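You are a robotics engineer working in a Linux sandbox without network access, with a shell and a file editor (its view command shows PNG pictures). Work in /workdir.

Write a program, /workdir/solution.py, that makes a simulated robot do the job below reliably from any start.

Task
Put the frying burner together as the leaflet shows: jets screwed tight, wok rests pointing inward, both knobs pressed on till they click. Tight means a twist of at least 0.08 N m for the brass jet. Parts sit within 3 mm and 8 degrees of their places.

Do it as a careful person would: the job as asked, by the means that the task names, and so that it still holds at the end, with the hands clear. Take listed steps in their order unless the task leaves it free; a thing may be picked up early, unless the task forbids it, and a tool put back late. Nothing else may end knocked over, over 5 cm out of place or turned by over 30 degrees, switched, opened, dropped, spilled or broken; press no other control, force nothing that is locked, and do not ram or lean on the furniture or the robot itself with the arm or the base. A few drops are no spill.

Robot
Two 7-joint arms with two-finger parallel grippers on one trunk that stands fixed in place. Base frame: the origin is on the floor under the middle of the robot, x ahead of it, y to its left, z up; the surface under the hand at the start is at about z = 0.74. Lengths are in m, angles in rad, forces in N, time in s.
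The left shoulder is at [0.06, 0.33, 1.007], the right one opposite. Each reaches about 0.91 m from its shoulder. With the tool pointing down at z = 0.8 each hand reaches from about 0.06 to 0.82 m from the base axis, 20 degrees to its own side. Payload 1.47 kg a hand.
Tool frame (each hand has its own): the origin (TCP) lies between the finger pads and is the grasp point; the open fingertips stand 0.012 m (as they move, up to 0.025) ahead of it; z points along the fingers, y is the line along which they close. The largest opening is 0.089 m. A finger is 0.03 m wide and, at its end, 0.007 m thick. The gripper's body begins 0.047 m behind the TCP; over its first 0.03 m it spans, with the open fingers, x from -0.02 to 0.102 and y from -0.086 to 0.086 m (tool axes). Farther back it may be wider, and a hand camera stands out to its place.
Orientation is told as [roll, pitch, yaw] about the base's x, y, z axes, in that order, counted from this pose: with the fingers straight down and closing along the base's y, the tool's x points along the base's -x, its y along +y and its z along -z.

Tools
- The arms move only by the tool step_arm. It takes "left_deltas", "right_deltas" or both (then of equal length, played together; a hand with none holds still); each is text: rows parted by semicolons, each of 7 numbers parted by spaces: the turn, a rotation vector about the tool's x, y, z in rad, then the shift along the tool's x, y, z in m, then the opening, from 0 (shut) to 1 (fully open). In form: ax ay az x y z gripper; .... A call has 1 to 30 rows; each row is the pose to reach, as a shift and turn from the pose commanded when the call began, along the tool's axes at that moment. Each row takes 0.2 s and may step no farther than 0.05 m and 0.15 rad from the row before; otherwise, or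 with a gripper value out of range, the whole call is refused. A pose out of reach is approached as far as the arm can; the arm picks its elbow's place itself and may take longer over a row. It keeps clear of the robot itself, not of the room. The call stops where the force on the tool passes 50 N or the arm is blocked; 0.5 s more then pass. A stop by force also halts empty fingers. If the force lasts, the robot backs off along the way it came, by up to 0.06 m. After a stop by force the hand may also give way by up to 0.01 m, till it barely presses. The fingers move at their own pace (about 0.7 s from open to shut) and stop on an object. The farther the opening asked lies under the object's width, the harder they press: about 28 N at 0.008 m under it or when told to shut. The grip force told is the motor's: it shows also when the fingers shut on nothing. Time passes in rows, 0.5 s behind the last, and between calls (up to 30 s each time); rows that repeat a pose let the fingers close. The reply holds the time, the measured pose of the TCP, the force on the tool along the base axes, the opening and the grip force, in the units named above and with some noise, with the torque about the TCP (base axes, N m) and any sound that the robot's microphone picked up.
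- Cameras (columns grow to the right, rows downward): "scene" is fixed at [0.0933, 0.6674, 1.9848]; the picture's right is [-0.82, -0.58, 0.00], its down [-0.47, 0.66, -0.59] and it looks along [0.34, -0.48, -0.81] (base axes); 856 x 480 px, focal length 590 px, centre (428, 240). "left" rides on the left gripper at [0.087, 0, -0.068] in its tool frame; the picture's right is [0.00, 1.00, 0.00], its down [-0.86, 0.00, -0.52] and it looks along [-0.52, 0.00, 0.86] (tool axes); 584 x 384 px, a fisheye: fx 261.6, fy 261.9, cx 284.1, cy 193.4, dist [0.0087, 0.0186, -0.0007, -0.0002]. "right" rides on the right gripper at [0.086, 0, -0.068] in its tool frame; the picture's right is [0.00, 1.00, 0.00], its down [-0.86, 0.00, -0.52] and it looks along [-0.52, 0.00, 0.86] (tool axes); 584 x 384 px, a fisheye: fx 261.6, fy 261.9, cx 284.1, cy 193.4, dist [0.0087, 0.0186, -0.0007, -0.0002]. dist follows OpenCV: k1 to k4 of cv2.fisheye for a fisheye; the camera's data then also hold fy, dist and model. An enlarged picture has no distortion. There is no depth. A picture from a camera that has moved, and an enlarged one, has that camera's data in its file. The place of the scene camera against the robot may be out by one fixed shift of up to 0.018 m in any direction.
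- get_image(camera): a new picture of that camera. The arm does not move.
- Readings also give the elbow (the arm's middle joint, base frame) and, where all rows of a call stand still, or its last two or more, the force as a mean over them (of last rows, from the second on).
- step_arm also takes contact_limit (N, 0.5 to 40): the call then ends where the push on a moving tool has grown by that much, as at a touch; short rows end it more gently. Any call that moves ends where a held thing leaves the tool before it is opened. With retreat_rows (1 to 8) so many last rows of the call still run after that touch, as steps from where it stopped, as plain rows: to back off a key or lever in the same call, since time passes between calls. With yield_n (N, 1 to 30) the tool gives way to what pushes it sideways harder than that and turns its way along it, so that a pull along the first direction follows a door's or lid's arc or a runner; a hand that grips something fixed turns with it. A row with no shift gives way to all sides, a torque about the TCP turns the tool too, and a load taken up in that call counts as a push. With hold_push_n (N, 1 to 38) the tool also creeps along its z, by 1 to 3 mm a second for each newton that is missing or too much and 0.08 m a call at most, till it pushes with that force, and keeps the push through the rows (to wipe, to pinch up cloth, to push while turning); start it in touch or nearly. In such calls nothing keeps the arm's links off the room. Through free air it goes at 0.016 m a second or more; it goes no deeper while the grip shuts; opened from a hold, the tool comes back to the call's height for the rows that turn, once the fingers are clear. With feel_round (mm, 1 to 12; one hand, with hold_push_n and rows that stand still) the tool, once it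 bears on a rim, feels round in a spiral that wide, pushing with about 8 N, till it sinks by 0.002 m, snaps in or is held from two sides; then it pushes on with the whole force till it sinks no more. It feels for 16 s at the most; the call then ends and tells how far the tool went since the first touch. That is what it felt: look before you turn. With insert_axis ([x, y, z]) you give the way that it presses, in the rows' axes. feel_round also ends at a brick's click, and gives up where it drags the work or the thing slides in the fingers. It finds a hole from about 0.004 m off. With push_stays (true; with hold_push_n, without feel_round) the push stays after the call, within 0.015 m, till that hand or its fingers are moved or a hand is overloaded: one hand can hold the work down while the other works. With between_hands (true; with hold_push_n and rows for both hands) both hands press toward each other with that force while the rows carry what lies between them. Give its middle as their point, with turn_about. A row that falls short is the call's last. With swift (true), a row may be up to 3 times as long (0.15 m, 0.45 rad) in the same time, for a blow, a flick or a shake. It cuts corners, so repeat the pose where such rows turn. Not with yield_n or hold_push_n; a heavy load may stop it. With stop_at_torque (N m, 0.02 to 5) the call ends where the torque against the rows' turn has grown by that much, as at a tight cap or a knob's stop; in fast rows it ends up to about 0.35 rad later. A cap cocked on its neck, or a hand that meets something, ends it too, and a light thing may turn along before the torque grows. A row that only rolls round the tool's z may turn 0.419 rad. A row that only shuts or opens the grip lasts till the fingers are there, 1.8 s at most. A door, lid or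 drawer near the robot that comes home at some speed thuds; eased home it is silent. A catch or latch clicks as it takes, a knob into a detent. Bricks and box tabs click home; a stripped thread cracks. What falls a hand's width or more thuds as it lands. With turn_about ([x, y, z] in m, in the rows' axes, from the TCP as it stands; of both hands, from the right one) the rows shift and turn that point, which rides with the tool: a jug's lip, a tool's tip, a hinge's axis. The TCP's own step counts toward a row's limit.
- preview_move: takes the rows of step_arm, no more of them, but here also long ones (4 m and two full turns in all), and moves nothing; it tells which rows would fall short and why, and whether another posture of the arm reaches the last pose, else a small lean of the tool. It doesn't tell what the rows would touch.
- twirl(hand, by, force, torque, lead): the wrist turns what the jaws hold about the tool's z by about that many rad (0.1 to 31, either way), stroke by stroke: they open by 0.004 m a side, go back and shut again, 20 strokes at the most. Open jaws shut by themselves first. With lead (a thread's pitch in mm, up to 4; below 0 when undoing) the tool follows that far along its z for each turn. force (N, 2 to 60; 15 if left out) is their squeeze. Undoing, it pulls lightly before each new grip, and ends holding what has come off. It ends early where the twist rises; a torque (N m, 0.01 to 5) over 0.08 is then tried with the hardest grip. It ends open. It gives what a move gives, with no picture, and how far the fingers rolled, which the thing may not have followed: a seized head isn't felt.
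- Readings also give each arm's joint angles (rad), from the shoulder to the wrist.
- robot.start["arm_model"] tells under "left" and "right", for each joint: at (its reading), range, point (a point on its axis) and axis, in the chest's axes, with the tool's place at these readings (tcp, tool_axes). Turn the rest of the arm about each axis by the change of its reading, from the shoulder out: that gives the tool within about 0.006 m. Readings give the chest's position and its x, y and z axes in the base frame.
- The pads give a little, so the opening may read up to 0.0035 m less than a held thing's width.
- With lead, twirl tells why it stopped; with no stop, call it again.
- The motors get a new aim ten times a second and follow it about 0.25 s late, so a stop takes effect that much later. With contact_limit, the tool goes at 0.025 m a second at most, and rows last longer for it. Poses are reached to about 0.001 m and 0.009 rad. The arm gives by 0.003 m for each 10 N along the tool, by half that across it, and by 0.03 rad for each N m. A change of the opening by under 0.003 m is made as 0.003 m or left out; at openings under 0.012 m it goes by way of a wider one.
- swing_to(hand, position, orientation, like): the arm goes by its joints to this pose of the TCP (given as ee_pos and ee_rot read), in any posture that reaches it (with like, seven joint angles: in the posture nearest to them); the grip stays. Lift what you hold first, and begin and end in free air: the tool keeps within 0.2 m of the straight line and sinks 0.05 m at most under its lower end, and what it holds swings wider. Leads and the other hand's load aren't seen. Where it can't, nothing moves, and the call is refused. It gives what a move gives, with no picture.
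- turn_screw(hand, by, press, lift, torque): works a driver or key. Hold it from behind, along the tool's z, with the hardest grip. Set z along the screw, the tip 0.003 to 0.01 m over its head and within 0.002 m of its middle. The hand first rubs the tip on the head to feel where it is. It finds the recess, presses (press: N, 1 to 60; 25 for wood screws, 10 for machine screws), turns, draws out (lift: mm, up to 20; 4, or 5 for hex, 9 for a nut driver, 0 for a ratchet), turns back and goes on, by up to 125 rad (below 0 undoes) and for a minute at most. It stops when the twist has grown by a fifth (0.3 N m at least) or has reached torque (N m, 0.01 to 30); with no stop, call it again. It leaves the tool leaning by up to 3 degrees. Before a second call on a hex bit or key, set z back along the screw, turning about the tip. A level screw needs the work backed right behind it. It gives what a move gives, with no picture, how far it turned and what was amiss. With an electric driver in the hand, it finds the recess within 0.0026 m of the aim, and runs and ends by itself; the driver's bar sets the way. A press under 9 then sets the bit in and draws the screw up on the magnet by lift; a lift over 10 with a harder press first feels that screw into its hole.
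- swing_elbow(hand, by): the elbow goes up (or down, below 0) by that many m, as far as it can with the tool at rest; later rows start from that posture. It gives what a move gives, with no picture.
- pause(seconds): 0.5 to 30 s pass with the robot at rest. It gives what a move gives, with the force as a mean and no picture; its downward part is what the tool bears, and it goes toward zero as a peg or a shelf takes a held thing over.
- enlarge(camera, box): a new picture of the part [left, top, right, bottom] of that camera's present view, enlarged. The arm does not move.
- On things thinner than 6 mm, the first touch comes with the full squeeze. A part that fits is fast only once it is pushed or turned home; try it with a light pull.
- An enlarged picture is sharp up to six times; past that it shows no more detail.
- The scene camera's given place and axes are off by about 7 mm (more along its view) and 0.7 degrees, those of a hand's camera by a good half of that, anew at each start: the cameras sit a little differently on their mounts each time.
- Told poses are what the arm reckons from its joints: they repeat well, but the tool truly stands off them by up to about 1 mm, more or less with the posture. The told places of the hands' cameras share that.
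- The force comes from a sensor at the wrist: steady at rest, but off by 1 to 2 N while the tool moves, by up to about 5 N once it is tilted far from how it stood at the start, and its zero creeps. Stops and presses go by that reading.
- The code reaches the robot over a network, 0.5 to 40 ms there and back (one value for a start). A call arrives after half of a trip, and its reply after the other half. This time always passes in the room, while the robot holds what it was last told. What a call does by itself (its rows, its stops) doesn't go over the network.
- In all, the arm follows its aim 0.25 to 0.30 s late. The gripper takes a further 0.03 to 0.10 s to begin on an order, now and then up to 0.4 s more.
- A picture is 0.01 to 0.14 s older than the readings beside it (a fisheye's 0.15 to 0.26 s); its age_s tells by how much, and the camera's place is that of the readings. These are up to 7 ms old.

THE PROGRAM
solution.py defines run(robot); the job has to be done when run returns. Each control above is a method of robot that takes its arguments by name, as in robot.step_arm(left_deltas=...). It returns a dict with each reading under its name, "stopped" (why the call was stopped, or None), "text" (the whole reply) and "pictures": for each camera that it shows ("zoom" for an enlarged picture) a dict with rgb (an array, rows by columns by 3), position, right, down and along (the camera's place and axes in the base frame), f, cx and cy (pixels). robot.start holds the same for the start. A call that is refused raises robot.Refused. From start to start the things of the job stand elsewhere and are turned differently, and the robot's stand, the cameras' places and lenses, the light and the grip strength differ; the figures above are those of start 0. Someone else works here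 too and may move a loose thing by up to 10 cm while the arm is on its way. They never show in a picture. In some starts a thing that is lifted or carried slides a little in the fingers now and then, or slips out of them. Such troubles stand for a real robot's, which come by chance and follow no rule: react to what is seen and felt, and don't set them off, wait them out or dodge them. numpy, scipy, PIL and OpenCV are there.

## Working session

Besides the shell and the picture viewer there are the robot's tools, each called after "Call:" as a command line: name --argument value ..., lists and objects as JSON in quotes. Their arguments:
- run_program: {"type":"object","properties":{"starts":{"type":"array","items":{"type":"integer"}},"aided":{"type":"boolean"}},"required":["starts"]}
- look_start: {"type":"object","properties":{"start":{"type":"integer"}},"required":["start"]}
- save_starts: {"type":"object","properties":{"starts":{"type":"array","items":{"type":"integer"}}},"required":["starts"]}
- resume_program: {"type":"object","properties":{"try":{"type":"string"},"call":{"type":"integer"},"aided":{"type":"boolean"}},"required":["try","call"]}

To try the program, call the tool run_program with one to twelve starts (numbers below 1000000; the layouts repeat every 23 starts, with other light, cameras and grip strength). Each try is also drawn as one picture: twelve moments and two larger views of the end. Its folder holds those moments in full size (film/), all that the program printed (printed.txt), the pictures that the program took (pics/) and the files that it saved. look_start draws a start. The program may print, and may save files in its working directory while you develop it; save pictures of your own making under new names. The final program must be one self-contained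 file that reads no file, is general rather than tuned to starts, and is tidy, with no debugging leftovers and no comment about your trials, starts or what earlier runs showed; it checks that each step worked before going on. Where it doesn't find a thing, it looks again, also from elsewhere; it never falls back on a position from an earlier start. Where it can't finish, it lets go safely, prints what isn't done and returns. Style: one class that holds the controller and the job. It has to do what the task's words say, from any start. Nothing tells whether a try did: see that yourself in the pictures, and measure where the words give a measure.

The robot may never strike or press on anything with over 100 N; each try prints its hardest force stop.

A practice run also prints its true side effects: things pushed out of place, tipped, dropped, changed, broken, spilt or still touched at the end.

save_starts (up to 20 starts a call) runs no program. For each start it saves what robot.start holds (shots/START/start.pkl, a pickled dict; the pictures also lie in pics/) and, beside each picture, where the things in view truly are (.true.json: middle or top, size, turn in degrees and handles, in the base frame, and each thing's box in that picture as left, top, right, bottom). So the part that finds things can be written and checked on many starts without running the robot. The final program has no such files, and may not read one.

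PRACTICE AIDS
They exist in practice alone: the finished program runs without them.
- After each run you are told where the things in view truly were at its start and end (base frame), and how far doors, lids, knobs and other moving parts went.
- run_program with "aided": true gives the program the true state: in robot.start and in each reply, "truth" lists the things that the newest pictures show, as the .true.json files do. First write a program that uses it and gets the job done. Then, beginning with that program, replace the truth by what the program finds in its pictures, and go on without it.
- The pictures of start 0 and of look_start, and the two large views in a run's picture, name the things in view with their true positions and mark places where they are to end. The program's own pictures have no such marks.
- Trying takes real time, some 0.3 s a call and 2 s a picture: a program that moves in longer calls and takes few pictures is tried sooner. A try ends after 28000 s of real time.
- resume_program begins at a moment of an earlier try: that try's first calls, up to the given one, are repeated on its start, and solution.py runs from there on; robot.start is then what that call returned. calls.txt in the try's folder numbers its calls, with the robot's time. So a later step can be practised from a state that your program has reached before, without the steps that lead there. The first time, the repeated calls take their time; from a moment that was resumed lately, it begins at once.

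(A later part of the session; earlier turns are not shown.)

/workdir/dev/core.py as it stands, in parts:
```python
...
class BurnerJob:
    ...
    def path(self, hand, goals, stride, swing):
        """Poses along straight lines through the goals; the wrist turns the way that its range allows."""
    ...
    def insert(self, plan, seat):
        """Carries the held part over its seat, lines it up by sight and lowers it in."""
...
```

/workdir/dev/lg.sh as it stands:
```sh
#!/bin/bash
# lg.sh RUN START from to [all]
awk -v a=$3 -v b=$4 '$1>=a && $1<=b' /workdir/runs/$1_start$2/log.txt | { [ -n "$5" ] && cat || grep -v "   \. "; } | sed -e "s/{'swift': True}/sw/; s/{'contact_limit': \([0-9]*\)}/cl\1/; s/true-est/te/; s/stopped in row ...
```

```bash
cd /workdir && grep -n "==== seat\|SETBACK" runs/016_start{0,1,2,5,8,10,11}/log.txt | cut -c1-140
```

```text
runs/016_start0/log.txt:40:  97.8 (real 246 cpu 20 MB 307) ==== seat seal
runs/016_start0/log.txt:66: 137.7 (real 306 cpu 22 MB 308) ==== seat head
runs/016_start0/log.txt:91: 165.4 (real 360 cpu 24 MB 308) ==== seat jet
runs/016_start0/log.txt:226: 401.2 SETBACK the hand did not get to the jet
runs/016_start0/log.txt:235: 410.0 SETBACK the hand did not get to the jet
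runs/016_start0/log.txt:236: 410.0 (real 771 cpu 74 MB 342) ==== seat spreader
runs/016_start1/log.txt:40:  97.5 (real 266 cpu 28 MB 282) ==== seat seal
runs/016_start1/log.txt:65: 142.6 (real 328 cpu 29 MB 283) ==== seat head
runs/016_start1/log.txt:90: 170.8 (real 385 cpu 32 MB 283) ==== seat jet
runs/016_start1/log.txt:244: 436.2 (real 829 cpu 74 MB 249) ==== seat spreader
runs/016_start1/log.txt:250: 442.8 SETBACK the spreader is not where it was
runs/016_start2/log.txt:40:  94.2 (real 240 cpu 21 MB 305) ==== seat seal
runs/016_start2/log.txt:65: 133.7 (real 304 cpu 23 MB 306) ==== seat head
runs/016_start2/log.txt:90: 162.7 (real 356 cpu 26 MB 306) ==== seat jet
runs/016_start2/log.txt:234: 417.8 (real 806 cpu 85 MB 305) ==== seat spreader
runs/016_start2/log.txt:242: 431.2 SETBACK the spreader is not where it was
runs/016_start5/log.txt:41:  99.5 (real 255 cpu 21 MB 311) ==== seat seal
runs/016_start5/log.txt:85: 171.8 (real 365 cpu 24 MB 313) ==== seat head
runs/016_start5/log.txt:110: 199.7 (real 415 cpu 27 MB 313) ==== seat jet
runs/016_start5/log.txt:246: 392.7 (real 768 cpu 57 MB 313) ==== seat spreader
runs/016_start8/log.txt:40: 102.6 (real 257 cpu 20 MB 327) ==== seat seal
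runs/016_start8/log.txt:65: 141.3 (real 313 cpu 22 MB 329) ==== seat head
runs/016_start8/log.txt:90: 169.4 (real 368 cpu 24 MB 329) ==== seat spreader
runs/016_start8/log.txt:114: 196.4 (real 417 cpu 26 MB 329) ==== seat shield
runs/016_start8/log.txt:139: 229.4 (real 477 cpu 29 MB 329) ==== seat rest
runs/016_start8/log.txt:182: 305.7 SETBACK the rest does not go into its seat
runs/016_start8/log.txt:222: 374.4 (real 728 cpu 44 MB 309) ==== seat rest
runs/016_start8/log.txt:247: 409.4 (real 790 cpu 48 MB 309) ==== seat rest
runs/016_start8/log.txt:285: 457.8 SETBACK the rest does not sit right
runs/016_start8/log.txt:319: 510.8 (real 967 cpu 54 MB 309) ==== seat rest
runs/016_start8/log.txt:354: 562.6 (real 1048 cpu 55 MB 309) ==== seat red knob
runs/016_start8/log.txt:388: 596.3 (real 1105 cpu 57 MB 309) ==== seat black knob
runs/016_start10/log.txt:40:  94.1 (real 242 cpu 20 MB 328) ==== seat seal
runs/016_start10/log.txt:64: 132.2 (real 301 cpu 21 MB 329) ==== seat head
runs/016_start10/log.txt:89: 159.4 (real 350 cpu 24 MB 329) ==== seat spreader
runs/016_start10/log.txt:113: 187.8 (real 404 cpu 26 MB 329) ==== seat shield
runs/016_start10/log.txt:138: 219.5 (real 461 cpu 29 MB 329) ==== seat rest
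runs/016_start10/log.txt:164: 258.4 SETBACK the rest does not sit right
runs/016_start10/log.txt:189: 291.3 (real 586 cpu 40 MB 329) ==== seat rest
runs/016_start10/log.txt:215: 326.7 (real 653 cpu 44 MB 330) ==== seat rest
runs/016_start10/log.txt:241: 358.5 SETBACK the rest does not sit right
runs/016_start10/log.txt:264: 381.8 (real 755 cpu 48 MB 330) ==== seat rest
runs/016_start10/log.txt:304: 441.1 (real 861 cpu 57 MB 322) ==== seat red knob
runs/016_start10/log.txt:337: 473.9 (real 917 cpu 59 MB 322) ==== seat black knob
runs/016_start11/log.txt:40:  97.0 (real 238 cpu 21 MB 263) ==== seat seal
runs/016_start11/log.txt:65: 137.2 (real 301 cpu 22 MB 264) ==== seat head
runs/016_start11/log.txt:103: 182.7 (real 389 cpu 26 MB 264) ==== seat spreader
runs/016_start11/log.txt:127: 209.8 (real 441 cpu 27 MB 264) ==== seat shield
runs/016_start11/log.txt:152: 241.1 (real 503 cpu 30 MB 264) ==== seat rest
runs/016_start11/log.txt:178: 275.6 SETBACK the rest does not sit right
runs/016_start11/log.txt:205: 312.2 (real 630 cpu 41 MB 264) ==== seat rest
runs/016_start11/log.txt:235: 356.7 (real 712 cpu 47 MB 264) ==== seat rest
runs/016_start11/log.txt:261: 387.8 (real 766 cpu 50 MB 264) ==== seat rest
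runs/016_start11/log.txt:285: 426.4 (real 833 cpu 60 MB 282) ==== seat red knob
runs/016_start11/log.txt:318: 460.6 (real 890 cpu 61 MB 282) ==== seat black knob
```

```bash
cd /workdir && dev/lg.sh 016 0 165 411; echo; dev/lg.sh 016 0 390 411 all
```

```text
 165.4 fit017 base 0.67 moved 0.0 -0.2 0.0 0.0 0.0 0.0 
 165.4 fit018 head 0.72 moved -0.2 0.1 0.4 0.1 0.1 0.0 te -0 0 -0 tilt 0
 165.4 seated head 0.7167 [-0.24 0.10 0.39] 0.1838
 165.4 (real 360 cpu 24 MB 308) ==== seat jet
 165.4 plan jet right relay 9.041 tilts 1 1 w 0.016 gaps 0.005 0.005 [467.1 -359.7 768.3] [341.2 208.5 768.3]
 182.0 swung right [-0.1 -0.3 -0.0 2.2 0.0 1.3 -1.4]
 184.8 fit019 jet 0.81 moved 0.8 -0.4 0.0 -0.0 -0.1 0.6 te -1 -0 -0 tilt 91
 184.8 fit020 jet 0.81 moved 0.2 -0.3 0.0 -0.0 -0.0 -0.0 te -1 -0 -0 tilt 91
 189.2 fit021 jet 0.72 moved -0.5 0.3 -0.2 0.2 -0.1 -0.2 te 0 -0 0 tilt 91
 190.5 gripped jet 0.0188 28.3 -0.5444
 191.5 fit022 jet 0.77 moved 1.5 -0.3 0.9 0.2 0.7 0.2 te -1 -0 -1 tilt 91
 205.0 put down jet 0.673 [358.1 194.4 748.5] -0.02118
 205.0 plan jet left relay 8.902 tilts 1 1 w 0.016 gaps 0.005 0.005 [342.5 209.8 768.3] [402.6 273.7 768.3]
 221.8 swung left [0.4 -0.3 -0.0 2.2 -0.0 1.3 -0.4]
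 227.3 fit023 jet 0.79 moved -0.6 0.1 -0.1 0.2 0.2 1.2 te -0 -0 -0 tilt 91
 227.3 fit024 jet 0.79 moved -0.5 0.2 -0.1 0.2 0.2 0.7 te -0 -0 -0 tilt 91
 231.7 fit025 jet 0.69 moved 0.1 0.1 -0.3 -0.5 -0.8 -0.0 te -0 -0 0 tilt 91
 233.0 gripped jet 0.0188 28.1 -0.0845
 234.0 fit026 jet 0.66 moved 0.4 -0.0 0.7 0.3 0.4 -0.1 te -0 0 -0 tilt 91
 242.2 put down jet 0.6061 [424.3 267.9 748.5] -0.02118
 242.2 plan jet right relay 4.725 tilts 56 35 w 0.016 gaps 0.005 0.005 [392.7 276.7 767.6] [389.7 272.0 772.3]
 253.7 swung right [0.8 -0.3 0.1 2.2 0.0 1.3 2.1]
 260.2 fit027 jet 0.53 moved -0.6 0.4 0.1 -27.5 7.8 -0.3 te -1 -0 -0 tilt 91
 260.2 fit028 jet 0.69 moved -0.3 -0.3 0.8 -0.0 -1.4 0.3 te -1 -0 1 tilt 91
 260.2 plan jet left relay 25 tilts 3 3 w 0.016 gaps 0.005 0.005 [402.3 274.1 767.4] [546.2 166.9 768.4]
 276.9 swung left [0.1 -0.3 0.0 2.2 0.0 1.3 -0.1]
 282.4 fit029 jet 0.71 moved 0.0 -0.4 0.2 0.2 1.5 0.6 te -1 0 0 tilt 91
 282.4 fit030 jet 0.71 moved -0.2 0.0 0.2 0.1 0.1 1.2 te -1 0 -0 tilt 91
 286.8 fit031 jet 0.69 moved 0.0 0.6 0.2 -0.3 -1.4 -0.1 te -1 -0 0 tilt 91
 288.1 gripped jet 0.0188 27.7 -0.6598
 289.1 fit032 jet 0.70 moved 0.1 -0.3 0.3 0.0 1.4 -0.2 te -1 1 -0 tilt 91
 299.7 put down jet 0.6003 [567.9 160.8 748.5] -0.02118
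 299.7 plan jet left relay 7.192 tilts 1 1 w 0.016 gaps 0.005 0.005 [546.9 167.1 768.3] [648.9 196.3 768.3]
 306.9 fit033 jet 0.74 moved -0.2 -0.2 0.1 0.1 0.0 1.3 te -1 0 -0 tilt 91
 306.9 fit034 jet 0.74 moved -0.2 0.1 0.0 0.1 0.0 1.4 te -1 0 -0 tilt 91
 311.3 fit035 jet 0.67 moved 0.2 0.4 -0.2 -0.8 -0.8 -0.0 te -1 -0 0 tilt 91
 312.6 gripped jet 0.0188 27.3 0.1607
 313.6 fit036 jet 0.68 moved 0.2 -0.3 0.5 0.5 0.8 -0.1 te -1 0 -1 tilt 91
 323.6 put down jet 0.6817 [643.5 175.9 748.5] -0.02118
 323.6 plan jet left relay 3.356 tilts 56 35 w 0.016 gaps 0.005 0.005 [652.7 207.4 767.6] [657.7 207.8 772.3]
 329.3 fit037 jet 0.48 moved 0.6 -0.3 0.5 6.1 31.0 0.3 te -1 0 0 tilt 91
 329.3 fit038 jet 0.61 moved -0.3 0.4 1.0 -1.7 0.1 0.2 te -1 0 1 tilt 91
 329.3 plan jet left relay 24.63 tilts 3 3 w 0.016 gaps 0.005 0.005 [649.5 197.5 767.3] [376.0 94.2 768.4]
 338.3 fit039 jet 0.76 moved 0.3 0.5 0.3 1.9 -0.3 -0.0 te -1 -0 -0 tilt 91
 338.3 fit040 jet 0.76 moved -0.3 0.2 0.2 0.3 -0.1 -0.3 te -1 -0 -0 tilt 91
 342.6 fit041 jet 0.74 moved -0.1 -0.1 -0.1 -0.6 0.3 -0.1 te -1 -0 0 tilt 91
 343.9 gripped jet 0.0188 27.7 0.3592
 345.0 fit042 jet 0.69 moved 0.2 -0.3 0.7 0.3 -0.7 0.3 te 0 0 -1 tilt 91
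 357.4 put down jet 0.6854 [393.0 77.5 748.5] -0.02118
 357.4 plan jet left relay 8.345 tilts 1 1 w 0.016 gaps 0.005 0.005 [378.1 93.7 768.3] [339.7 206.0 768.3]
 365.5 fit043 jet 0.80 moved -0.4 0.1 -0.1 0.4 0.1 0.7 te 0 -0 -0 tilt 91
 365.5 fit044 jet 0.80 moved -0.4 0.3 -0.1 0.4 0.1 0.8 te 0 -0 -0 tilt 91
 369.8 fit045 jet 0.68 moved 0.2 0.3 -0.6 -0.3 0.2 0.0 te -0 -0 0 tilt 91
 371.1 gripped jet 0.0192 27.5 0.2869
 372.2 fit046 jet 0.69 moved 0.0 0.5 0.8 0.1 -0.4 1.7 te 0 1 -0 tilt 91
 380.3 put down jet 0.6373 [360.7 198.7 748.5] -0.02118
 380.3 plan jet right relay 4.342 tilts 56 35 w 0.016 gaps 0.005 0.005 [329.7 209.4 767.6] [360.2 189.7 772.3]
 392.4 swung right [0.8 -0.3 0.1 2.2 0.0 1.3 2.3]
 394.4 travel error [26.4 37.4 -8.0 -135.8 -159.3 98.7]
 399.2 swung right [0.9 -0.3 0.0 2.2 0.0 1.3 2.3]
 401.2 travel error [27.0 36.5 -8.9 -132.5 -153.6 106.9]
 401.2 SETBACK the hand did not get to the jet
 401.2 plan jet right relay 5.267 tilts 56 35 w 0.016 gaps 0.005 0.005 [329.7 209.4 767.6] [326.4 203.7 772.3]
 403.2 travel error [27.2 37.0 -9.4 -128.5 -153.3 107.2]
 408.1 swung right [0.9 -0.3 0.0 2.2 0.0 1.3 2.3]
 410.0 travel error [26.4 37.5 -8.4 -138.2 -157.3 100.5]
 410.0 SETBACK the hand did not get to the jet
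 410.0 (real 771 cpu 74 MB 342) ==== seat spreader
 410.0 plan spreader right 0.2321 tilts 0 0 w 0.05 gaps 0.005 0.005 [445.1 173.6 779.4] [665.5 -20.5 873.7]

 392.4 swung right [0.8 -0.3 0.1 2.2 0.0 1.3 2.3]
 394.4 . r 9 sw [324.8 171.1 893.5] F [-0.3, -0.3, -0.5] Tz 0.07 w 0.0256 j3 0.236 right hand out of reach, approached as far as the ar
 394.4 travel error [26.4 37.4 -8.0 -135.8 -159.3 98.7]
 396.0 . r 5 [323.9 170.6 942.4] F [-0.1, -0.1, -0.5] Tz 0.05 w 0.0256 j3 0.241 
 397.5 . r 5 [315.5 154.8 1039.6] F [-0.2, 0.1, -0.6] Tz 0.04 w 0.0256 j3 0.255 
 399.2 swung right [0.9 -0.3 0.0 2.2 0.0 1.3 2.3]
 401.2 . r 9 sw [324.7 172.1 894.5] F [-0.5, 0.0, 0.0] Tz 0.07 w 0.0256 j3 0.223 right hand out of reach, approached as far as the arm 
 401.2 travel error [27.0 36.5 -8.9 -132.5 -153.6 106.9]
 401.2 SETBACK the hand did not get to the jet
 401.2 plan jet right relay 5.267 tilts 56 35 w 0.016 gaps 0.005 0.005 [329.7 209.4 767.6] [326.4 203.7 772.3]
 403.2 . r 3 sw [324.3 171.8 894.4] F [-0.2, 0.1, -0.2] Tz 0.04 w 0.0256 j3 0.225 right hand out of reach, approached as far as the arm
 403.2 travel error [27.2 37.0 -9.4 -128.5 -153.3 107.2]
 404.8 . r 5 [323.9 171.9 942.6] F [0.0, 0.1, -0.7] Tz 0.03 w 0.0256 j3 0.23 
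 406.3 . r 5 [316.4 156.1 1039.4] F [0.1, 0.0, -0.7] Tz 0.04 w 0.0256 j3 0.243 
 408.1 swung right [0.9 -0.3 0.0 2.2 0.0 1.3 2.3]
 410.0 . r 9 sw [324.5 171.2 893.7] F [0.1, 0.0, -0.7] Tz 0.04 w 0.0256 j3 0.213 right hand out of reach, approached as far as the arm 
 410.0 travel error [26.4 37.5 -8.4 -138.2 -157.3 100.5]
 410.0 SETBACK the hand did not get to the jet
 410.0 (real 771 cpu 74 MB 342) ==== seat spreader
 410.0 plan spreader right 0.2321 tilts 0 0 w 0.05 gaps 0.005 0.005 [445.1 173.6 779.4] [665.5 -20.5 873.7]
```

```bash
cd /workdir && dev/lg.sh 016 5 199 393
```

```text
 199.7 fit018 base 0.66 moved -0.0 -0.1 0.0 0.0 0.0 0.0 
 199.7 fit019 head 0.66 moved 0.5 0.1 0.1 -0.1 -0.1 -0.1 te 0 -0 -0 tilt 0
 199.7 seated head 0.6572 [0.54 0.14 0.08] 0.1423
 199.7 (real 415 cpu 27 MB 313) ==== seat jet
 199.7 plan jet right relay 7.339 tilts 1 1 w 0.016 gaps 0.005 0.005 [510.2 -427.9 768.5] [541.6 68.7 768.5]
 212.8 fit020 jet 0.74 moved -0.9 -0.1 -0.3 -0.1 0.2 -1.2 te -1 -0 -0 tilt 91
 212.8 fit021 jet 0.74 moved -0.5 -0.2 -0.1 -0.1 0.2 0.2 te -1 -0 0 tilt 91
 212.8 fit022 rack 0.49 moved -0.3 -0.4 0.0 0.0 0.0 -0.3 
 217.2 fit023 jet 0.70 moved 0.1 -0.1 0.0 0.6 -1.0 -0.0 te -1 -0 0 tilt 91
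 218.5 gripped jet 0.0187 28.1 0.2049
 219.5 fit024 jet 0.70 moved -0.2 -0.3 0.3 -0.4 0.8 -0.3 te -1 0 -0 tilt 91
 233.3 put down jet 0.7364 [554.3 49.6 748.6] -0.02118
 233.3 plan jet right relay 3.246 tilts 56 35 w 0.016 gaps 0.005 0.005 [537.5 77.8 767.8] [536.5 79.9 772.5]
 236.8 fit025 jet 0.47 moved -1.2 0.6 -0.1 -15.2 23.4 -1.8 te 1 -1 0 tilt 91
 236.8 fit026 jet 0.68 moved -0.3 0.1 0.6 -0.6 -0.4 0.3 te 0 -1 1 tilt 91
 236.8 plan jet right relay 24.63 tilts 2 2 w 0.016 gaps 0.005 0.005 [542.1 69.4 767.1] [393.1 -81.5 768.5]
 244.9 fit027 jet 0.83 moved 0.3 -0.3 0.5 0.8 0.6 0.0 te 0 -0 0 tilt 91
 244.9 fit028 jet 0.83 moved -0.3 0.2 0.1 0.2 0.2 0.1 te 0 -0 0 tilt 91
 249.3 fit029 jet 0.77 moved -0.3 0.5 -0.5 0.3 -1.1 -0.2 te 0 -1 1 tilt 91
 250.6 gripped jet 0.0187 27.9 0.3715
 251.6 fit030 jet 0.69 moved -0.0 -0.8 1.2 -0.2 0.3 0.6 te 0 -0 -0 tilt 91
 261.5 put down jet 0.6603 [412.2 -70.7 748.6] -0.02118
 261.5 plan jet right relay 7.35 tilts 1 1 w 0.016 gaps 0.005 0.005 [393.3 -81.8 768.5] [540.6 68.7 768.5]
 267.1 fit031 jet 0.76 moved -0.1 -0.1 -0.1 -0.0 -0.1 0.4 te 0 -0 -0 tilt 91
 267.1 fit032 jet 0.76 moved -0.3 -0.3 0.0 -0.0 -0.1 0.5 te 0 -0 -0 tilt 91
 271.4 fit033 jet 0.73 moved -0.1 0.2 -0.0 1.0 -0.7 -0.1 te 0 -0 0 tilt 91
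 272.7 gripped jet 0.0187 28.4 -0.08909
 273.7 fit034 jet 0.73 moved 0.8 -0.7 0.4 -0.7 0.8 -1.1 te -0 0 -1 tilt 91
 284.0 put down jet 0.7317 [552.7 49.9 748.6] -0.02118
 284.0 plan jet right relay 3.245 tilts 56 35 w 0.016 gaps 0.005 0.005 [536.0 78.1 767.8] [535.0 80.2 772.5]
 287.5 fit035 jet 0.49 moved -1.0 0.4 0.1 -15.8 23.9 -1.7 te 0 -1 0 tilt 91
 287.5 fit036 jet 0.70 moved -0.4 0.0 0.5 -0.4 -0.3 -0.4 te -0 -1 1 tilt 91
 287.5 plan jet right relay 24.63 tilts 2 2 w 0.016 gaps 0.005 0.005 [540.7 69.5 767.3] [625.2 83.5 768.5]
 295.4 fit037 jet 0.84 moved 0.1 -0.0 0.4 0.6 0.5 -0.2 te -0 -1 0 tilt 91
 295.4 fit038 jet 0.84 moved -0.4 0.2 0.1 0.2 0.2 0.0 te -0 -1 0 tilt 91
 299.7 fit039 jet 0.77 moved -0.0 0.3 -0.7 -0.3 0.1 0.0 te -0 -1 1 tilt 91
 300.9 gripped jet 0.0187 27.9 0.047
 302.0 fit040 jet 0.71 moved 0.0 -0.7 1.2 0.3 -0.8 0.4 te 0 -1 -0 tilt 91
 312.0 put down jet 0.6935 [644.5 95.4 748.6] -0.02118
 312.0 plan jet right relay 7.384 tilts 1 1 w 0.016 gaps 0.005 0.005 [625.7 84.2 768.5] [538.2 119.2 768.5]
 315.7 fit041 jet 0.78 moved 0.1 -0.3 0.0 -0.1 0.0 0.3 te -0 -0 -0 tilt 91
 315.7 fit042 jet 0.78 moved -0.2 -0.3 -0.0 -0.1 0.0 0.2 te -0 -0 -0 tilt 91
 320.0 fit043 jet 0.70 moved -0.2 0.4 0.1 1.4 -0.5 -0.2 te -0 -1 -0 tilt 91
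 321.3 gripped jet 0.0187 27.7 -0.2618
 322.3 fit044 jet 0.72 moved 0.8 -1.0 0.6 -0.4 0.4 0.4 te 0 -0 -1 tilt 91
 331.3 put down jet 0.4509 [557.3 109.4 740.1] 1
 331.3 plan jet right 0.03436 tilts 0 0 w 0.016 gaps 0.005 0.005 [557.3 109.4 781.9] [700.4 -99.5 854.0]
 335.2 fit045 jet 0.14 moved 5.3 7.7 0.0 0.0 0.0 48.9 te -18 -1 -8 tilt 91
 335.2 fit046 jet 0.78 moved 0.2 -0.2 0.4 0.2 0.1 0.5 te 0 -0 -1 tilt 91
 335.2 plan jet right relay 3.286 tilts 56 35 w 0.016 gaps 0.005 0.005 [529.7 124.6 768.3] [525.7 121.2 772.5]
 345.0 fit047 jet 0.70 moved -0.8 0.8 -0.9 -0.0 -0.1 0.1 te 1 -1 0 tilt 91
 345.0 fit048 jet 0.70 moved -0.3 -0.1 -0.2 0.1 0.0 0.3 te 1 -1 0 tilt 91
 349.4 fit049 jet 0.64 moved 0.3 -0.1 -0.5 -0.1 -1.2 0.1 te 1 -1 1 tilt 91
 350.7 gripped jet 0.016 28.2 -0.3418
 351.7 fit050 jet 0.68 moved 0.1 0.1 0.4 1.3 -1.7 0.6 te 1 -1 1 tilt 91
 370.7 put down jet 0.6311 [543.3 116.5 740.1] 1
 370.7 plan jet right 0.0583 tilts 0 0 w 0.016 gaps 0.005 0.005 [543.3 116.5 781.9] [700.4 -99.5 854.0]
 374.8 fit051 jet 0.79 moved 0.6 -0.5 0.0 0.0 0.0 -0.5 te 0 -0 -1 tilt 0
 378.9 fit052 jet 0.71 moved -0.1 0.4 0.0 0.0 0.0 -0.6 te 0 -0 -1 tilt 0
 380.1 gripped jet 0.016 27.6 0.06773
 381.2 fit053 jet 0.67 moved 0.7 -0.3 0.0 0.0 0.0 0.4 te 1 -0 0 tilt 1
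 386.5 fit054 jet* 0.69 moved 0.5 0.1 0.0 0.4 -0.6 0.4 te 0 -0 0 tilt 0
 386.5 fit055 jet* 0.61 moved 1.0 0.2 1.2 -0.2 0.8 0.3 te 2 -0 2 tilt 0
 386.5 fit056 head 0.65 moved 0.0 0.0 0.0 -0.0 0.0 -0.0 te 0 -0 -0 tilt 0
 390.2 lowered jet 3.702 [-0.27 -0.09]
 392.7 (real 768 cpu 57 MB 313) ==== seat spreader
 392.7 plan spreader right 0.009878 tilts 0 0 w 0.05 gaps 0.005 0.005 [352.2 14.2 779.5] [665.8 -119.4 873.6]
```

```bash
cd /workdir && grep -n "==== seat\|SETBACK" runs/016_start3/log.txt | cut -c1-100; grep " stroke" runs/016_start3/log.txt | cut -c1-100; echo; grep " stroke" runs/016_start4/log.txt | cut -c1-100
```

```text
40:  94.8 (real 247 cpu 19 MB 246) ==== seat seal
65: 132.8 (real 308 cpu 21 MB 264) ==== seat head
103: 174.9 (real 392 cpu 25 MB 264) ==== seat jet
187: 327.2 (real 691 cpu 32 MB 264) ==== seat jet
297: 523.8 SETBACK the jet does not get tight
 213.9 strokes left False 2.28
 221.1 stroke 2.28 True 0 [-1.6, -3.1, 3.7]
 234.3 stroke 2.28 True 0 [-3.1, -1.8, 0.2]
 246.7 stroke 2.28 True 0 [-2.8, -1.8, 1.8]
 259.3 stroke 2.28 True 0 [-2.4, -2.1, 0.8]
 271.3 stroke 2.28 True 0 [-2.2, -2.1, 0.6]
 283.0 stroke 2.28 True 0 [-2.0, -2.2, 0.3]
 294.8 stroke 2.28 True 0 [-1.9, -2.0, 2.3]
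 307.0 stroke 2.28 True 0 [-1.7, -2.3, 0.8]
 315.4 stroke 0.228 False 0 [-0.3, 1.7, 0.9]
 323.5 stroke 0.84 True 0.1466 [1.1, -3.6, 0.3]
 371.5 strokes right False 2.88
 379.3 stroke 2.88 True 0 [0.0, -0.4, 0.5]
 393.0 stroke 2.88 True 0 [0.1, -0.3, 0.8]
 406.8 stroke 2.88 True 0 [0.5, 0.2, 0.5]
 421.0 stroke 2.88 True 0 [0.2, -0.8, 1.3]
 435.1 stroke 2.88 True 0 [0.8, 0.9, 3.6]
 448.9 stroke 2.88 True 0 [0.7, 0.2, 1.0]
 460.3 stroke 1.267 False 0 [1.2, 2.1, 0.7]
 470.2 stroke 0.84 True 0.03012 [0.2, -0.5, 0.7]
 475.6 stroke 0 False 0 [1.8, 2.4, 0.8]
 483.3 stroke 0.84 True 0.0398 [1.1, 0.8, 0.6]
 488.7 stroke 0 False 0 [1.6, 1.9, 0.6]
 496.4 stroke 0.84 True 0.07538 [-1.6, 0.9, 1.1]
 505.4 stroke 0.84 True 0.03849 [0.0, 0.1, 0.7]
 511.3 stroke 0 False 0 [1.8, 2.5, 0.7]
 519.0 stroke 0.84 True 0.04926 [1.2, 0.9, 1.0]
 530.4 strokes right False 3
 533.6 stroke 0 False 0 [2.8, 2.4, 0.6]
 541.2 stroke 0.84 True 0.133 [-1.3, 0.9, 1.8]

 258.1 strokes right True 5.28
 265.6 stroke 5.28 True 0 [-0.6, 0.1, -0.3]
 276.5 stroke 5.28 True 0 [-0.7, -0.2, 0.0]
 288.3 stroke 5.28 True 0 [-2.1, -1.3, -0.3]
 298.2 stroke 2.816 False 0 [-0.5, 2.9, -0.5]
 307.6 stroke 0.84 True 0.114 [-2.8, -4.3, 0.5]
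 350.2 strokes right True 5.4
 356.5 stroke 5.4 True 0 [-1.3, 0.8, 2.4]
 367.0 stroke 5.4 True 0 [-0.8, 1.6, -0.5]
 378.0 stroke 5.4 True 0 [-1.2, 1.4, 1.4]
 387.5 stroke 2.52 False 0 [0.3, 2.7, 0.0]
 396.7 stroke 0.84 True 0.1422 [-2.9, -3.3, 2.2]
```

```bash
cd /workdir && dev/lg.sh 016 8 229 375; dev/lg.sh 016 8 440 470
```

```text
 229.4 fit031 base 0.56 moved -0.2 -0.2 0.0 0.0 0.0 0.1 
 229.4 fit032 shield 0.84 moved 0.3 -0.2 -0.4 -0.2 -0.1 0.0 te -0 1 0 tilt 0
 229.4 seated shield 0.8439 [0.27 -0.20 -0.43] 0.2664
 229.4 (real 477 cpu 29 MB 329) ==== seat rest
 229.4 plan rest right 1.076 tilts 20 20 w 0.0118 gaps 0.005 0.005 [628.2 -469.6 817.1] [731.3 46.0 867.1]
 243.6 fit033 rest 0.70 moved -0.3 -1.0 0.0 0.0 0.0 -1.6 te 0 1 0 tilt 0
 243.6 fit034 jet 0.66 moved -1.6 0.1 0.0 0.0 0.0 -0.4 te 1 1 -0 tilt 0
 248.7 fit035 rest 0.73 moved -0.4 0.5 0.0 0.0 0.0 -0.7 te 1 1 0 tilt 0
 250.2 gripped rest 0.0119 27.8 -0.1556
 251.2 fit036 rest 0.64 moved 0.7 -0.5 0.0 0.0 0.0 -0.0 te 1 1 0 tilt 0
 261.0 fit037 rest* 0.58 moved -0.0 0.2 2.3 -0.1 0.2 -0.3 te 0 1 -3 tilt 0
 261.0 fit038 rest* 0.54 moved 0.8 0.4 1.2 0.2 -0.5 0.5 te 1 2 3 tilt 0
 261.0 fit039 base 0.62 moved 0.3 -0.2 0.0 0.0 0.0 -0.0 
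 264.4 lowered rest 12.69 [0.51 0.09]
 271.6 felt rest 2.787 [-2.5 -2.4]
 274.8 fit040 rest* 0.60 moved 1.0 0.8 0.3 0.4 -0.7 -0.2 te -0 0 -3 tilt 3
 274.8 fit041 rest* 0.57 moved 0.2 -0.0 0.8 -0.3 0.5 0.1 te 0 2 5 tilt 3
 274.8 fit042 base 0.63 moved -0.2 0.1 0.0 0.0 0.0 -0.0 
 277.9 lowered rest 13.58 [0.08 0.47]
 280.8 felt rest 2.98 [-0.62 -0.03]
 283.2 fit043 rest* 0.57 moved 0.0 0.2 0.4 0.1 -0.2 0.0 te -0 1 -3 tilt 1
 283.2 fit044 rest* 0.53 moved 1.4 1.3 0.8 0.9 -0.7 0.4 te 0 2 4 tilt 1
 283.2 fit045 base 0.62 moved 0.2 -0.1 0.0 0.0 0.0 -0.0 
 287.0 lowered rest 3.105 [-0.40 0.10]
 304.2 felt rest 2.505 [-1.1 1.6]
 305.7 SETBACK the rest does not go into its seat
 325.6 swung left [0.4 -0.3 -0.0 2.2 -0.0 1.3 -2.2]
 338.1 fit046 black knob 0.81 moved -0.1 0.6 0.0 0.0 0.0 -4.5 te 0 1 0 tilt 0
 338.1 things 17 rack 0.63 0.524 -0.269 0.740; red knob 0.82 0.393 -0.097 0.740; rest 0.66 0.778 -0.359 0.740; rest 0.68 0.473 -0.407 0
 338.1 plan rest left 1.148 tilts 10 10 w 0.0537 gaps 0.005 0.005 [483.3 163.8 807.0] [725.1 42.9 857.0]
 348.9 fit047 rest 0.77 moved -0.5 0.5 0.0 0.0 0.0 0.0 te 1 1 0 tilt 0
 354.1 fit048 rest 0.62 moved 0.3 0.3 0.0 0.0 0.0 -0.5 te 0 1 0 tilt 0
 355.9 gripped rest 0.0539 27.7 0.08378
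 357.0 fit049 rest 0.63 moved -0.9 -0.3 0.0 0.0 0.0 0.6 te 0 0 0 tilt 0
 364.1 fit050 rest* 0.39 moved 1.0 -1.6 -1.8 -1.9 -1.4 0.8 te 1 0 -1 tilt 1
 364.1 fit051 rest* 0.65 moved -0.1 -0.2 -0.3 -0.6 -0.3 -0.2 te 1 0 1 tilt 1
 364.1 fit052 base 0.61 moved 0.1 0.0 0.0 0.0 0.0 0.0 
 367.2 lowered rest 10.61 [-0.34 0.02]
 370.1 felt rest -0.5918 [-0.64 0.72]
 374.4 fit053 base 0.61 moved 0.0 -0.1 0.0 0.0 0.0 0.0 
 374.4 fit054 rest 0.61 moved -0.0 0.1 -1.8 -0.3 -0.7 -0.8 te -0 -0 2 tilt 0
 374.4 seated rest 0.6129 [-0.0 0.1 -1.8] 0.7771
 374.4 (real 728 cpu 44 MB 309) ==== seat rest
 374.4 plan rest right 1.007 tilts 15 15 w 0.0118 gaps 0.005 0.005 [470.8 -403.3 817.5] [733.3 -88.0 867.5]
 450.0 fit069 rest* 0.56 moved -1.1 -0.3 1.0 -0.0 0.4 -0.0 te -1 0 -1 tilt 1
 450.0 fit070 rest* 0.33 moved -0.6 0.0 0.7 -0.1 -0.3 0.5 te 0 -1 9 tilt 1
 450.0 fit071 base 0.53 moved 0.5 -0.4 0.0 0.0 0.0 -0.1 
 453.6 lowered rest 0.7961 [0.71 0.29]
 457.8 fit072 base 0.55 moved 0.3 0.1 0.0 0.0 0.0 -0.1 
 457.8 fit073 rest 0.62 moved -0.4 0.5 2.4 -0.4 -0.6 -0.0 te -1 0 -2 tilt 0
 457.8 seated rest 0.622 [-0.4 0.5 2.4] 0.7641
 457.8 SETBACK the rest does not sit right
 457.8 plan rest right 0.3499 tilts 1 0 w 0.0118 gaps 0.005 0.005 [594.1 51.6 863.6] [595.3 50.6 861.2]
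 463.4 fit074 rest 0.58 moved 0.2 -1.3 0.0 0.0 -0.0 0.2 te -1 1 -2 tilt 0
 468.4 fit075 rest 0.51 moved 1.3 0.4 0.0 -0.0 0.0 -1.2 te -2 1 -2 tilt 0
 469.9 gripped rest 0.0119 28.2 -0.2788
```

```bash
cd /workdir && cat dev/mont.py; python3 -c "
import sys; sys.path.insert(0,'dev')
import cv2, numpy as np
ims=[cv2.imread(f'runs/016_start8/fits/{k:03d}.jpg') for k in (36,37,54,73)]
print([i.shape for i in ims])
ims=[cv2.resize(i,(640,640)) for i in ims]
cv2.imwrite('/tmp/m.png',np.vstack([np.hstack(ims[:2]),np.hstack(ims[2:])]))
"
```

```text
import sys, cv2, numpy as np
def mont(files, out, cols=3, scale=1.0, labels=None):
    ims=[cv2.imread(f) if isinstance(f,str) else f for f in files]
    ims=[cv2.resize(i,None,fx=scale,fy=scale,interpolation=cv2.INTER_AREA if scale<1 else cv2.INTER_CUBIC) for i in ims]
    h=max(i.shape[0] for i in ims); w=max(i.shape[1] for i in ims)
    rows=(len(ims)+cols-1)//cols
    M=np.zeros((rows*h,cols*w,3),np.uint8)
    for k,i in enumerate(ims):
        M[(k//cols)*h:(k//cols)*h+i.shape[0],(k%cols)*w:(k%cols)*w+i.shape[1]]=i
        if labels: cv2.putText(M,str(labels[k]),((k%cols)*w+5,(k//cols)*h+18),cv2.FONT_HERSHEY_SIMPLEX,0.55,(0,255,255),1,cv2.LINE_AA)
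    cv2.imwrite(out,M)
if __name__=='__main__':
    mont(sys.argv[4:],sys.argv[1],int(sys.argv[2]),float(sys.argv[3]),[f.split('/')[-1][:-4] for f in sys.argv[4:]])
[(584, 584, 3), (584, 584, 3), (584, 584, 3), (584, 584, 3)]
```

View /tmp/m.png

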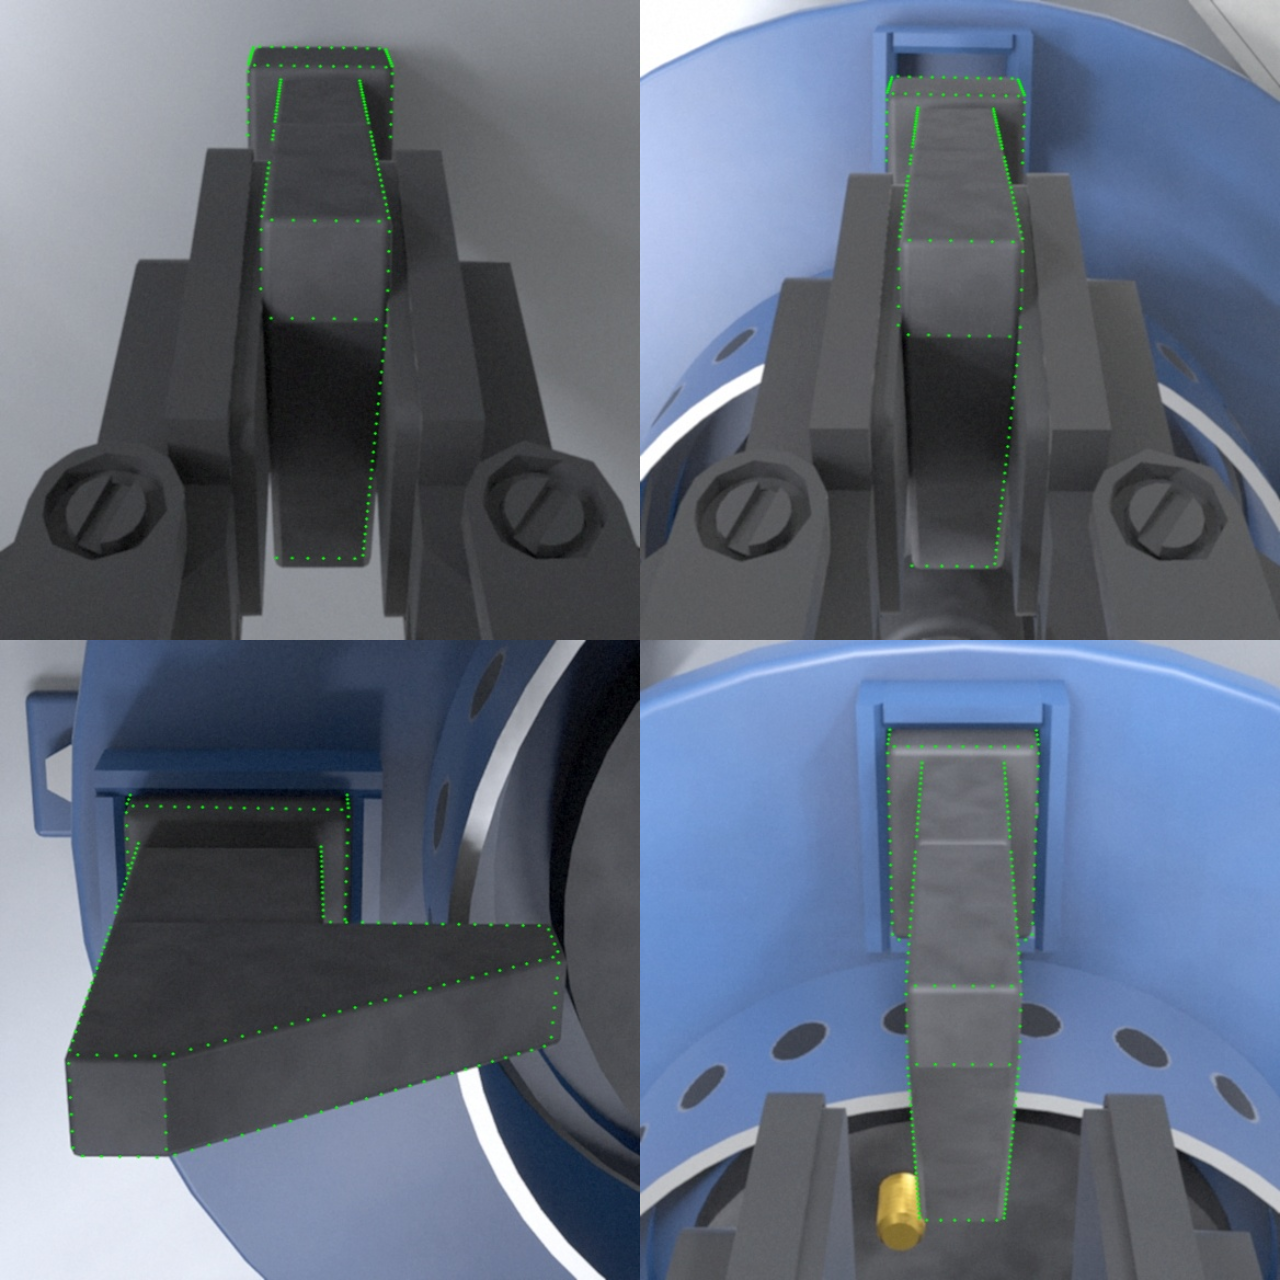

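```bash
cd /workdir && W=150 dev/lg.sh 016 3 362 381 all; echo ...; W=150 dev/lg.sh 016 3 452 500 all; echo ...;  W=150 dev/lg.sh 016 3 524 545 all
```

```text
 362.1 . r 2 [698.0 -39.8 858.7] F [0.4, 0.7, 0.9] Tz -0.01 w 0.0255 j3 0.096 
 363.4 . r 4 [697.9 -40.1 894.7] F [0.4, 0.7, 0.5] Tz -0.02 w 0.0255 j3 0.096 
 364.4 fit040 head 0.62 moved 0.4 0.1 0.0 -0.0 -0.0 0.2 te -0 -1 -1 tilt 0
 364.4 fit041 jet 0.65 moved 0.1 0.2 0.8 -0.1 -0.2 -1.0 te 0 -1 -1 tilt 0
 364.4 seated jet 0.6525 [0.1 0.2 4.1] 0.1587
 367.3 . r 8 sw [700.0 -41.4 894.8] F [0.5, 0.7, 0.4] Tz 0.01 w 0.0228 j3 0.442 
 368.4 fit042 head 0.59 moved 0.1 -0.4 0.0 -0.0 -0.0 0.5 te -1 -1 -1 tilt 0
 369.9 . r 3 cl5 [700.3 -41.1 877.0] F [0.6, 0.7, 0.8] Tz -0.01 w 0.0228 j3 0.44 
 371.5 . r 5 cl5 [700.3 -40.7 858.4] F [0.6, 0.7, 0.6] Tz 0.02 w 0.0228 j3 0.436 
 371.5 strokes right False 2.88
 373.7 . r 2 [700.2 -40.6 858.5] F [-0.3, 0.4, 0.5] Tz 0.04 w 0.0159 j3 0.442 
 379.3 . r 25 {'swift': False, 'stop_at_torque': 0.07} [699.0 -37.6 857.8] F [0.0, -0.4, 0.5] Tz -0.01 w 0.0159 j3 -0.143 
 379.3 stroke 2.88 True 0 [0.0, -0.4, 0.5]
 380.4 . r 2 [699.0 -37.2 857.8] F [0.5, 0.6, 0.5] Tz -0.02 w 0.0207 j3 -0.143 
...
 456.0 . r 27 {'swift': False} [700.7 -40.9 855.7] F [1.0, 0.9, 0.8] Tz 0.01 w 0.0204 j3 0.414 
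 457.3 . r 2 [700.6 -40.9 855.8] F [0.3, 0.8, 0.8] Tz 0.02 w 0.0159 j3 0.414 
 460.3 . r 25 {'swift': False, 'stop_at_torque': 0.07} [697.9 -39.8 855.3] F [1.2, 2.1, 0.7] Tz -0.09 w 0.0159 j3 0.208 stop 12 : the torque grew by t
 460.3 stroke 1.267 False 0 [1.2, 2.1, 0.7]
 461.5 . r 2 [697.9 -39.8 855.4] F [0.7, 1.1, 0.8] Tz -0.02 w 0.0207 j3 0.208 
 464.6 . r 13 {'swift': False} [700.7 -42.0 855.2] F [0.6, 1.0, 0.7] Tz 0 w 0.0207 j3 0.443 
 465.8 . r 2 [700.7 -41.9 855.7] F [1.0, 1.0, 1.5] Tz -0.01 w 0.0159 j3 0.443 
 469.1 . r 14 [697.8 -41.5 855.7] F [0.5, -0.3, 0.8] Tz 0.1 w 0.0159 j3 0.29 
 470.2 stroke 0.84 True 0.03012 [0.2, -0.5, 0.7]
 471.4 . r 2 [698.9 -41.0 855.0] F [0.6, 0.7, 0.6] Tz 0 w 0.0204 j3 0.288 
 473.7 . r 9 {'swift': False} [700.0 -41.1 855.8] F [0.5, 0.4, 1.3] Tz 0.02 w 0.0204 j3 0.436 
 474.8 . r 2 [699.5 -40.8 855.5] F [-1.7, 0.4, 1.1] Tz 0.05 w 0.0159 j3 0.436 
 475.6 . r 25 {'swift': False, 'stop_at_torque': 0.07} [700.1 -40.3 855.4] F [1.8, 2.4, 0.8] Tz -0.07 w 0.0159 j3 0.435 stop 2 : the torque grew by th
 475.6 stroke 0 False 0 [1.8, 2.4, 0.8]
 476.8 . r 2 [699.6 -41.1 855.6] F [0.9, 0.8, 0.9] Tz 0 w 0.0204 j3 0.436 
 477.7 . r 2 {'swift': False} [700.5 -41.2 855.2] F [0.8, 1.0, 1.0] Tz 0.02 w 0.0204 j3 0.431 
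 478.8 . r 2 [700.5 -41.0 855.3] F [0.9, 1.2, 1.0] Tz 0 w 0.0159 j3 0.431 
 482.2 . r 14 [698.1 -41.2 855.1] F [0.1, 0.1, 0.7] Tz 0.08 w 0.0159 j3 0.281 
 483.3 stroke 0.84 True 0.0398 [1.1, 0.8, 0.6]
 484.4 . r 2 [698.1 -41.3 855.1] F [1.2, 1.1, 0.7] Tz 0 w 0.0207 j3 0.283 
 486.8 . r 9 {'swift': False} [700.1 -40.4 855.7] F [-0.7, 1.0, 0.5] Tz 0.01 w 0.0207 j3 0.431 
 487.9 . r 2 [699.4 -40.9 855.7] F [-1.6, 1.1, 0.9] Tz 0.05 w 0.0159 j3 0.431 
 488.7 . r 25 {'swift': False, 'stop_at_torque': 0.07} [699.6 -40.9 855.7] F [1.6, 1.9, 0.6] Tz -0.03 w 0.0159 j3 0.428 stop 2 : the torque grew by th
 488.7 stroke 0 False 0 [1.6, 1.9, 0.6]
 489.8 . r 2 [699.6 -40.9 855.8] F [1.3, 1.1, 0.6] Tz 0.03 w 0.0207 j3 0.428 
 490.8 . r 2 {'swift': False} [699.7 -41.0 855.6] F [1.0, 0.8, 0.7] Tz 0.01 w 0.0207 j3 0.426 
 491.9 . r 2 [699.8 -40.9 855.6] F [1.3, 1.1, 0.9] Tz -0.03 w 0.0159 j3 0.426 
 495.3 . r 14 [698.8 -40.5 855.1] F [-1.5, 0.8, 1.1] Tz 0.12 w 0.0159 j3 0.278 
 496.4 stroke 0.84 True 0.07538 [-1.6, 0.9, 1.1]
 497.5 . r 2 [698.8 -40.5 855.1] F [1.1, 1.0, 0.7] Tz 0.01 w 0.0207 j3 0.278 
 499.9 . r 9 {'swift': False} [700.6 -41.8 855.8] F [0.9, 0.4, 0.3] Tz 0.02 w 0.0207 j3 0.422 
...
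 524.8 fit043 head 0.48 moved -0.2 -0.3 0.0 0.0 0.0 -2.7 te -0 -1 -1 tilt 0
 524.8 fit044 jet 0.68 moved -0.0 0.4 -2.2 -0.2 -0.0 0.1 te 0 -2 -2 tilt 0
 524.8 seated jet 0.6824 [0.1 0.6 1.9] 0.3035
 526.4 . r 2 sw [698.8 -41.9 892.6] F [1.3, 0.9, 0.8] Tz 0.01 w 0.0237 j3 0.417 
 527.5 fit045 head 0.58 moved 0.4 -0.1 0.0 -0.0 0.0 -0.1 te -1 -1 -1 tilt 0
 528.9 . r 3 cl5 [699.8 -43.3 876.5] F [1.1, 1.0, 0.8] Tz 0.01 w 0.0237 j3 0.417 
 530.4 . r 5 cl5 [699.9 -43.4 859.2] F [1.3, 0.9, 0.8] Tz 0.02 w 0.0237 j3 0.415 
 530.4 strokes right False 3
 532.7 . r 2 [699.4 -43.1 859.2] F [-0.2, -0.2, 0.8] Tz 0.08 w 0.0159 j3 0.417 
 533.6 . r 26 {'swift': False, 'stop_at_torque': 0.07} [699.4 -42.3 859.1] F [2.8, 2.4, 0.6] Tz -0.08 w 0.0159 j3 0.41 stop 2 : the torque grew by the
 533.6 stroke 0 False 0 [2.8, 2.4, 0.6]
 534.7 . r 2 [699.4 -43.2 859.2] F [0.8, 0.9, 0.7] Tz 0.01 w 0.0207 j3 0.41 
 535.7 . r 2 {'swift': False} [699.5 -43.2 859.2] F [0.8, 1.1, 0.6] Tz 0.02 w 0.0207 j3 0.414 
 536.8 . r 2 [699.9 -43.3 859.2] F [2.7, 1.1, 0.6] Tz 0 w 0.0159 j3 0.412 
 540.1 . r 14 [697.4 -42.9 858.6] F [-1.5, 1.1, 1.8] Tz 0.18 w 0.0159 j3 0.271 
 541.2 stroke 0.84 True 0.133 [-1.3, 0.9, 1.8]
 542.4 . r 2 [697.9 -43.8 858.7] F [1.4, 1.0, 0.7] Tz 0.01 w 0.0204 j3 0.267 
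 543.7 . r 4 [697.2 -43.3 893.5] F [1.3, 1.1, 0.7] Tz 0.01 w 0.0204 j3 0.272 
 544.7 fit046 head 0.56 moved -0.4 0.2 0.0 0.0 0.0 -2.0 te -0 -1 -1 tilt 0
 544.7 fit047 jet 0.64 moved 0.1 -0.1 0.2 0.2 -0.2 -0.7 te -0 -1 -0 tilt 0
 544.7 seated jet 0.6369 [0.08 -0.10 0.15] 0.3261
```

```bash
cd /workdir && grep -n "step_arm" runs/016_start0/calls.txt | tail -32 | head -14 | cut -c1-200; ls runs/016_start0; W=170 dev/lg.sh 016 1 170 260
```

```text
264:264 356.3 s step_arm
268:268 364.4 s step_arm
272:272 367.2 s step_arm
273:273 368.8 s step_arm
276:276 371.1 s step_arm
280:280 373.2 s step_arm
281:281 374.9 s step_arm
282:282 376.7 s step_arm
283:283 377.9 s step_arm
284:284 379.2 s step_arm
288:288 382.7 s step_arm
289:289 384.9 s step_arm
292:292 394.4 s step_arm
293:293 396.0 s step_arm
calls.txt
film
film.png
fits
log.txt
pics
printed.txt
solution.py
 170.8 fit016 base 0.67 moved 0.0 -0.1 0.0 0.0 0.0 0.0 
 170.8 fit017 head 0.65 moved 0.4 0.4 0.5 -0.1 0.1 -0.0 te -1 1 -0 tilt 0
 170.8 seated head 0.6502 [0.40 0.38 0.46] 0.1387
 170.8 (real 385 cpu 32 MB 283) ==== seat jet
 170.8 plan jet left relay makeshift 29.26 tilts 6 6 w 0.019 gaps 0.0028 0.005 [457.0 12.4 770.6] [393.2 -33.9 771.0]
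 186.9 fit018 jet 0.73 moved -0.1 -0.2 0.8 -0.2 0.9 1.1 te -1 0 -0 tilt 97
 186.9 fit019 jet 0.73 moved 0.0 0.2 -0.0 0.7 -0.8 0.8 te -1 0 -1 tilt 97
 191.3 fit020 jet 0.61 moved -0.4 -0.5 0.2 -0.3 1.1 0.1 te -0 1 -0 tilt 97
 192.5 gripped jet 0.0165 27.7 -0.2388
 193.5 fit021 jet 0.52 moved 0.3 -0.3 -0.2 0.1 -1.4 1.1 te -1 -0 -0 tilt 96
 205.5 put down jet 0.6489 [397.6 -33.8 748.4] -0.02118
 205.5 plan jet left relay 7.798 tilts 1 1 w 0.016 gaps 0.005 0.005 [384.4 -16.4 768.2] [438.9 179.6 768.2]
 210.0 fit022 jet 0.76 moved -0.5 0.5 -0.3 0.3 0.3 0.8 te -1 0 0 tilt 91
 210.0 fit023 jet 0.76 moved -0.5 0.3 -0.2 0.3 0.3 0.4 te -1 0 0 tilt 91
 214.3 fit024 jet 0.70 moved 0.0 0.1 -0.1 0.2 -1.3 -0.4 te -1 -0 0 tilt 91
 215.6 gripped jet 0.0189 27.8 -0.2472
 216.6 fit025 jet 0.68 moved 0.4 -0.3 1.0 -0.5 0.7 1.1 te -0 1 -1 tilt 91
 227.1 put down jet 0.6488 [459.3 170.5 748.4] -0.02118
 227.1 plan jet right relay 4.118 tilts 56 35 w 0.016 gaps 0.005 0.005 [429.4 184.1 767.5] [426.2 182.0 772.2]
 239.3 swung right [0.8 -0.3 0.1 2.2 0.0 1.3 2.2]
 245.6 fit026 jet 0.67 moved -1.2 1.0 0.2 -0.1 -0.6 1.3 te 1 -1 -0 tilt 91
 245.6 fit027 jet 0.67 moved -0.2 -0.3 0.3 -0.1 -0.7 0.2 te 1 -1 -0 tilt 91
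 245.6 plan jet left relay 24.71 tilts 2 2 w 0.016 gaps 0.005 0.005 [437.8 180.2 768.2] [341.9 -86.6 768.3]
```

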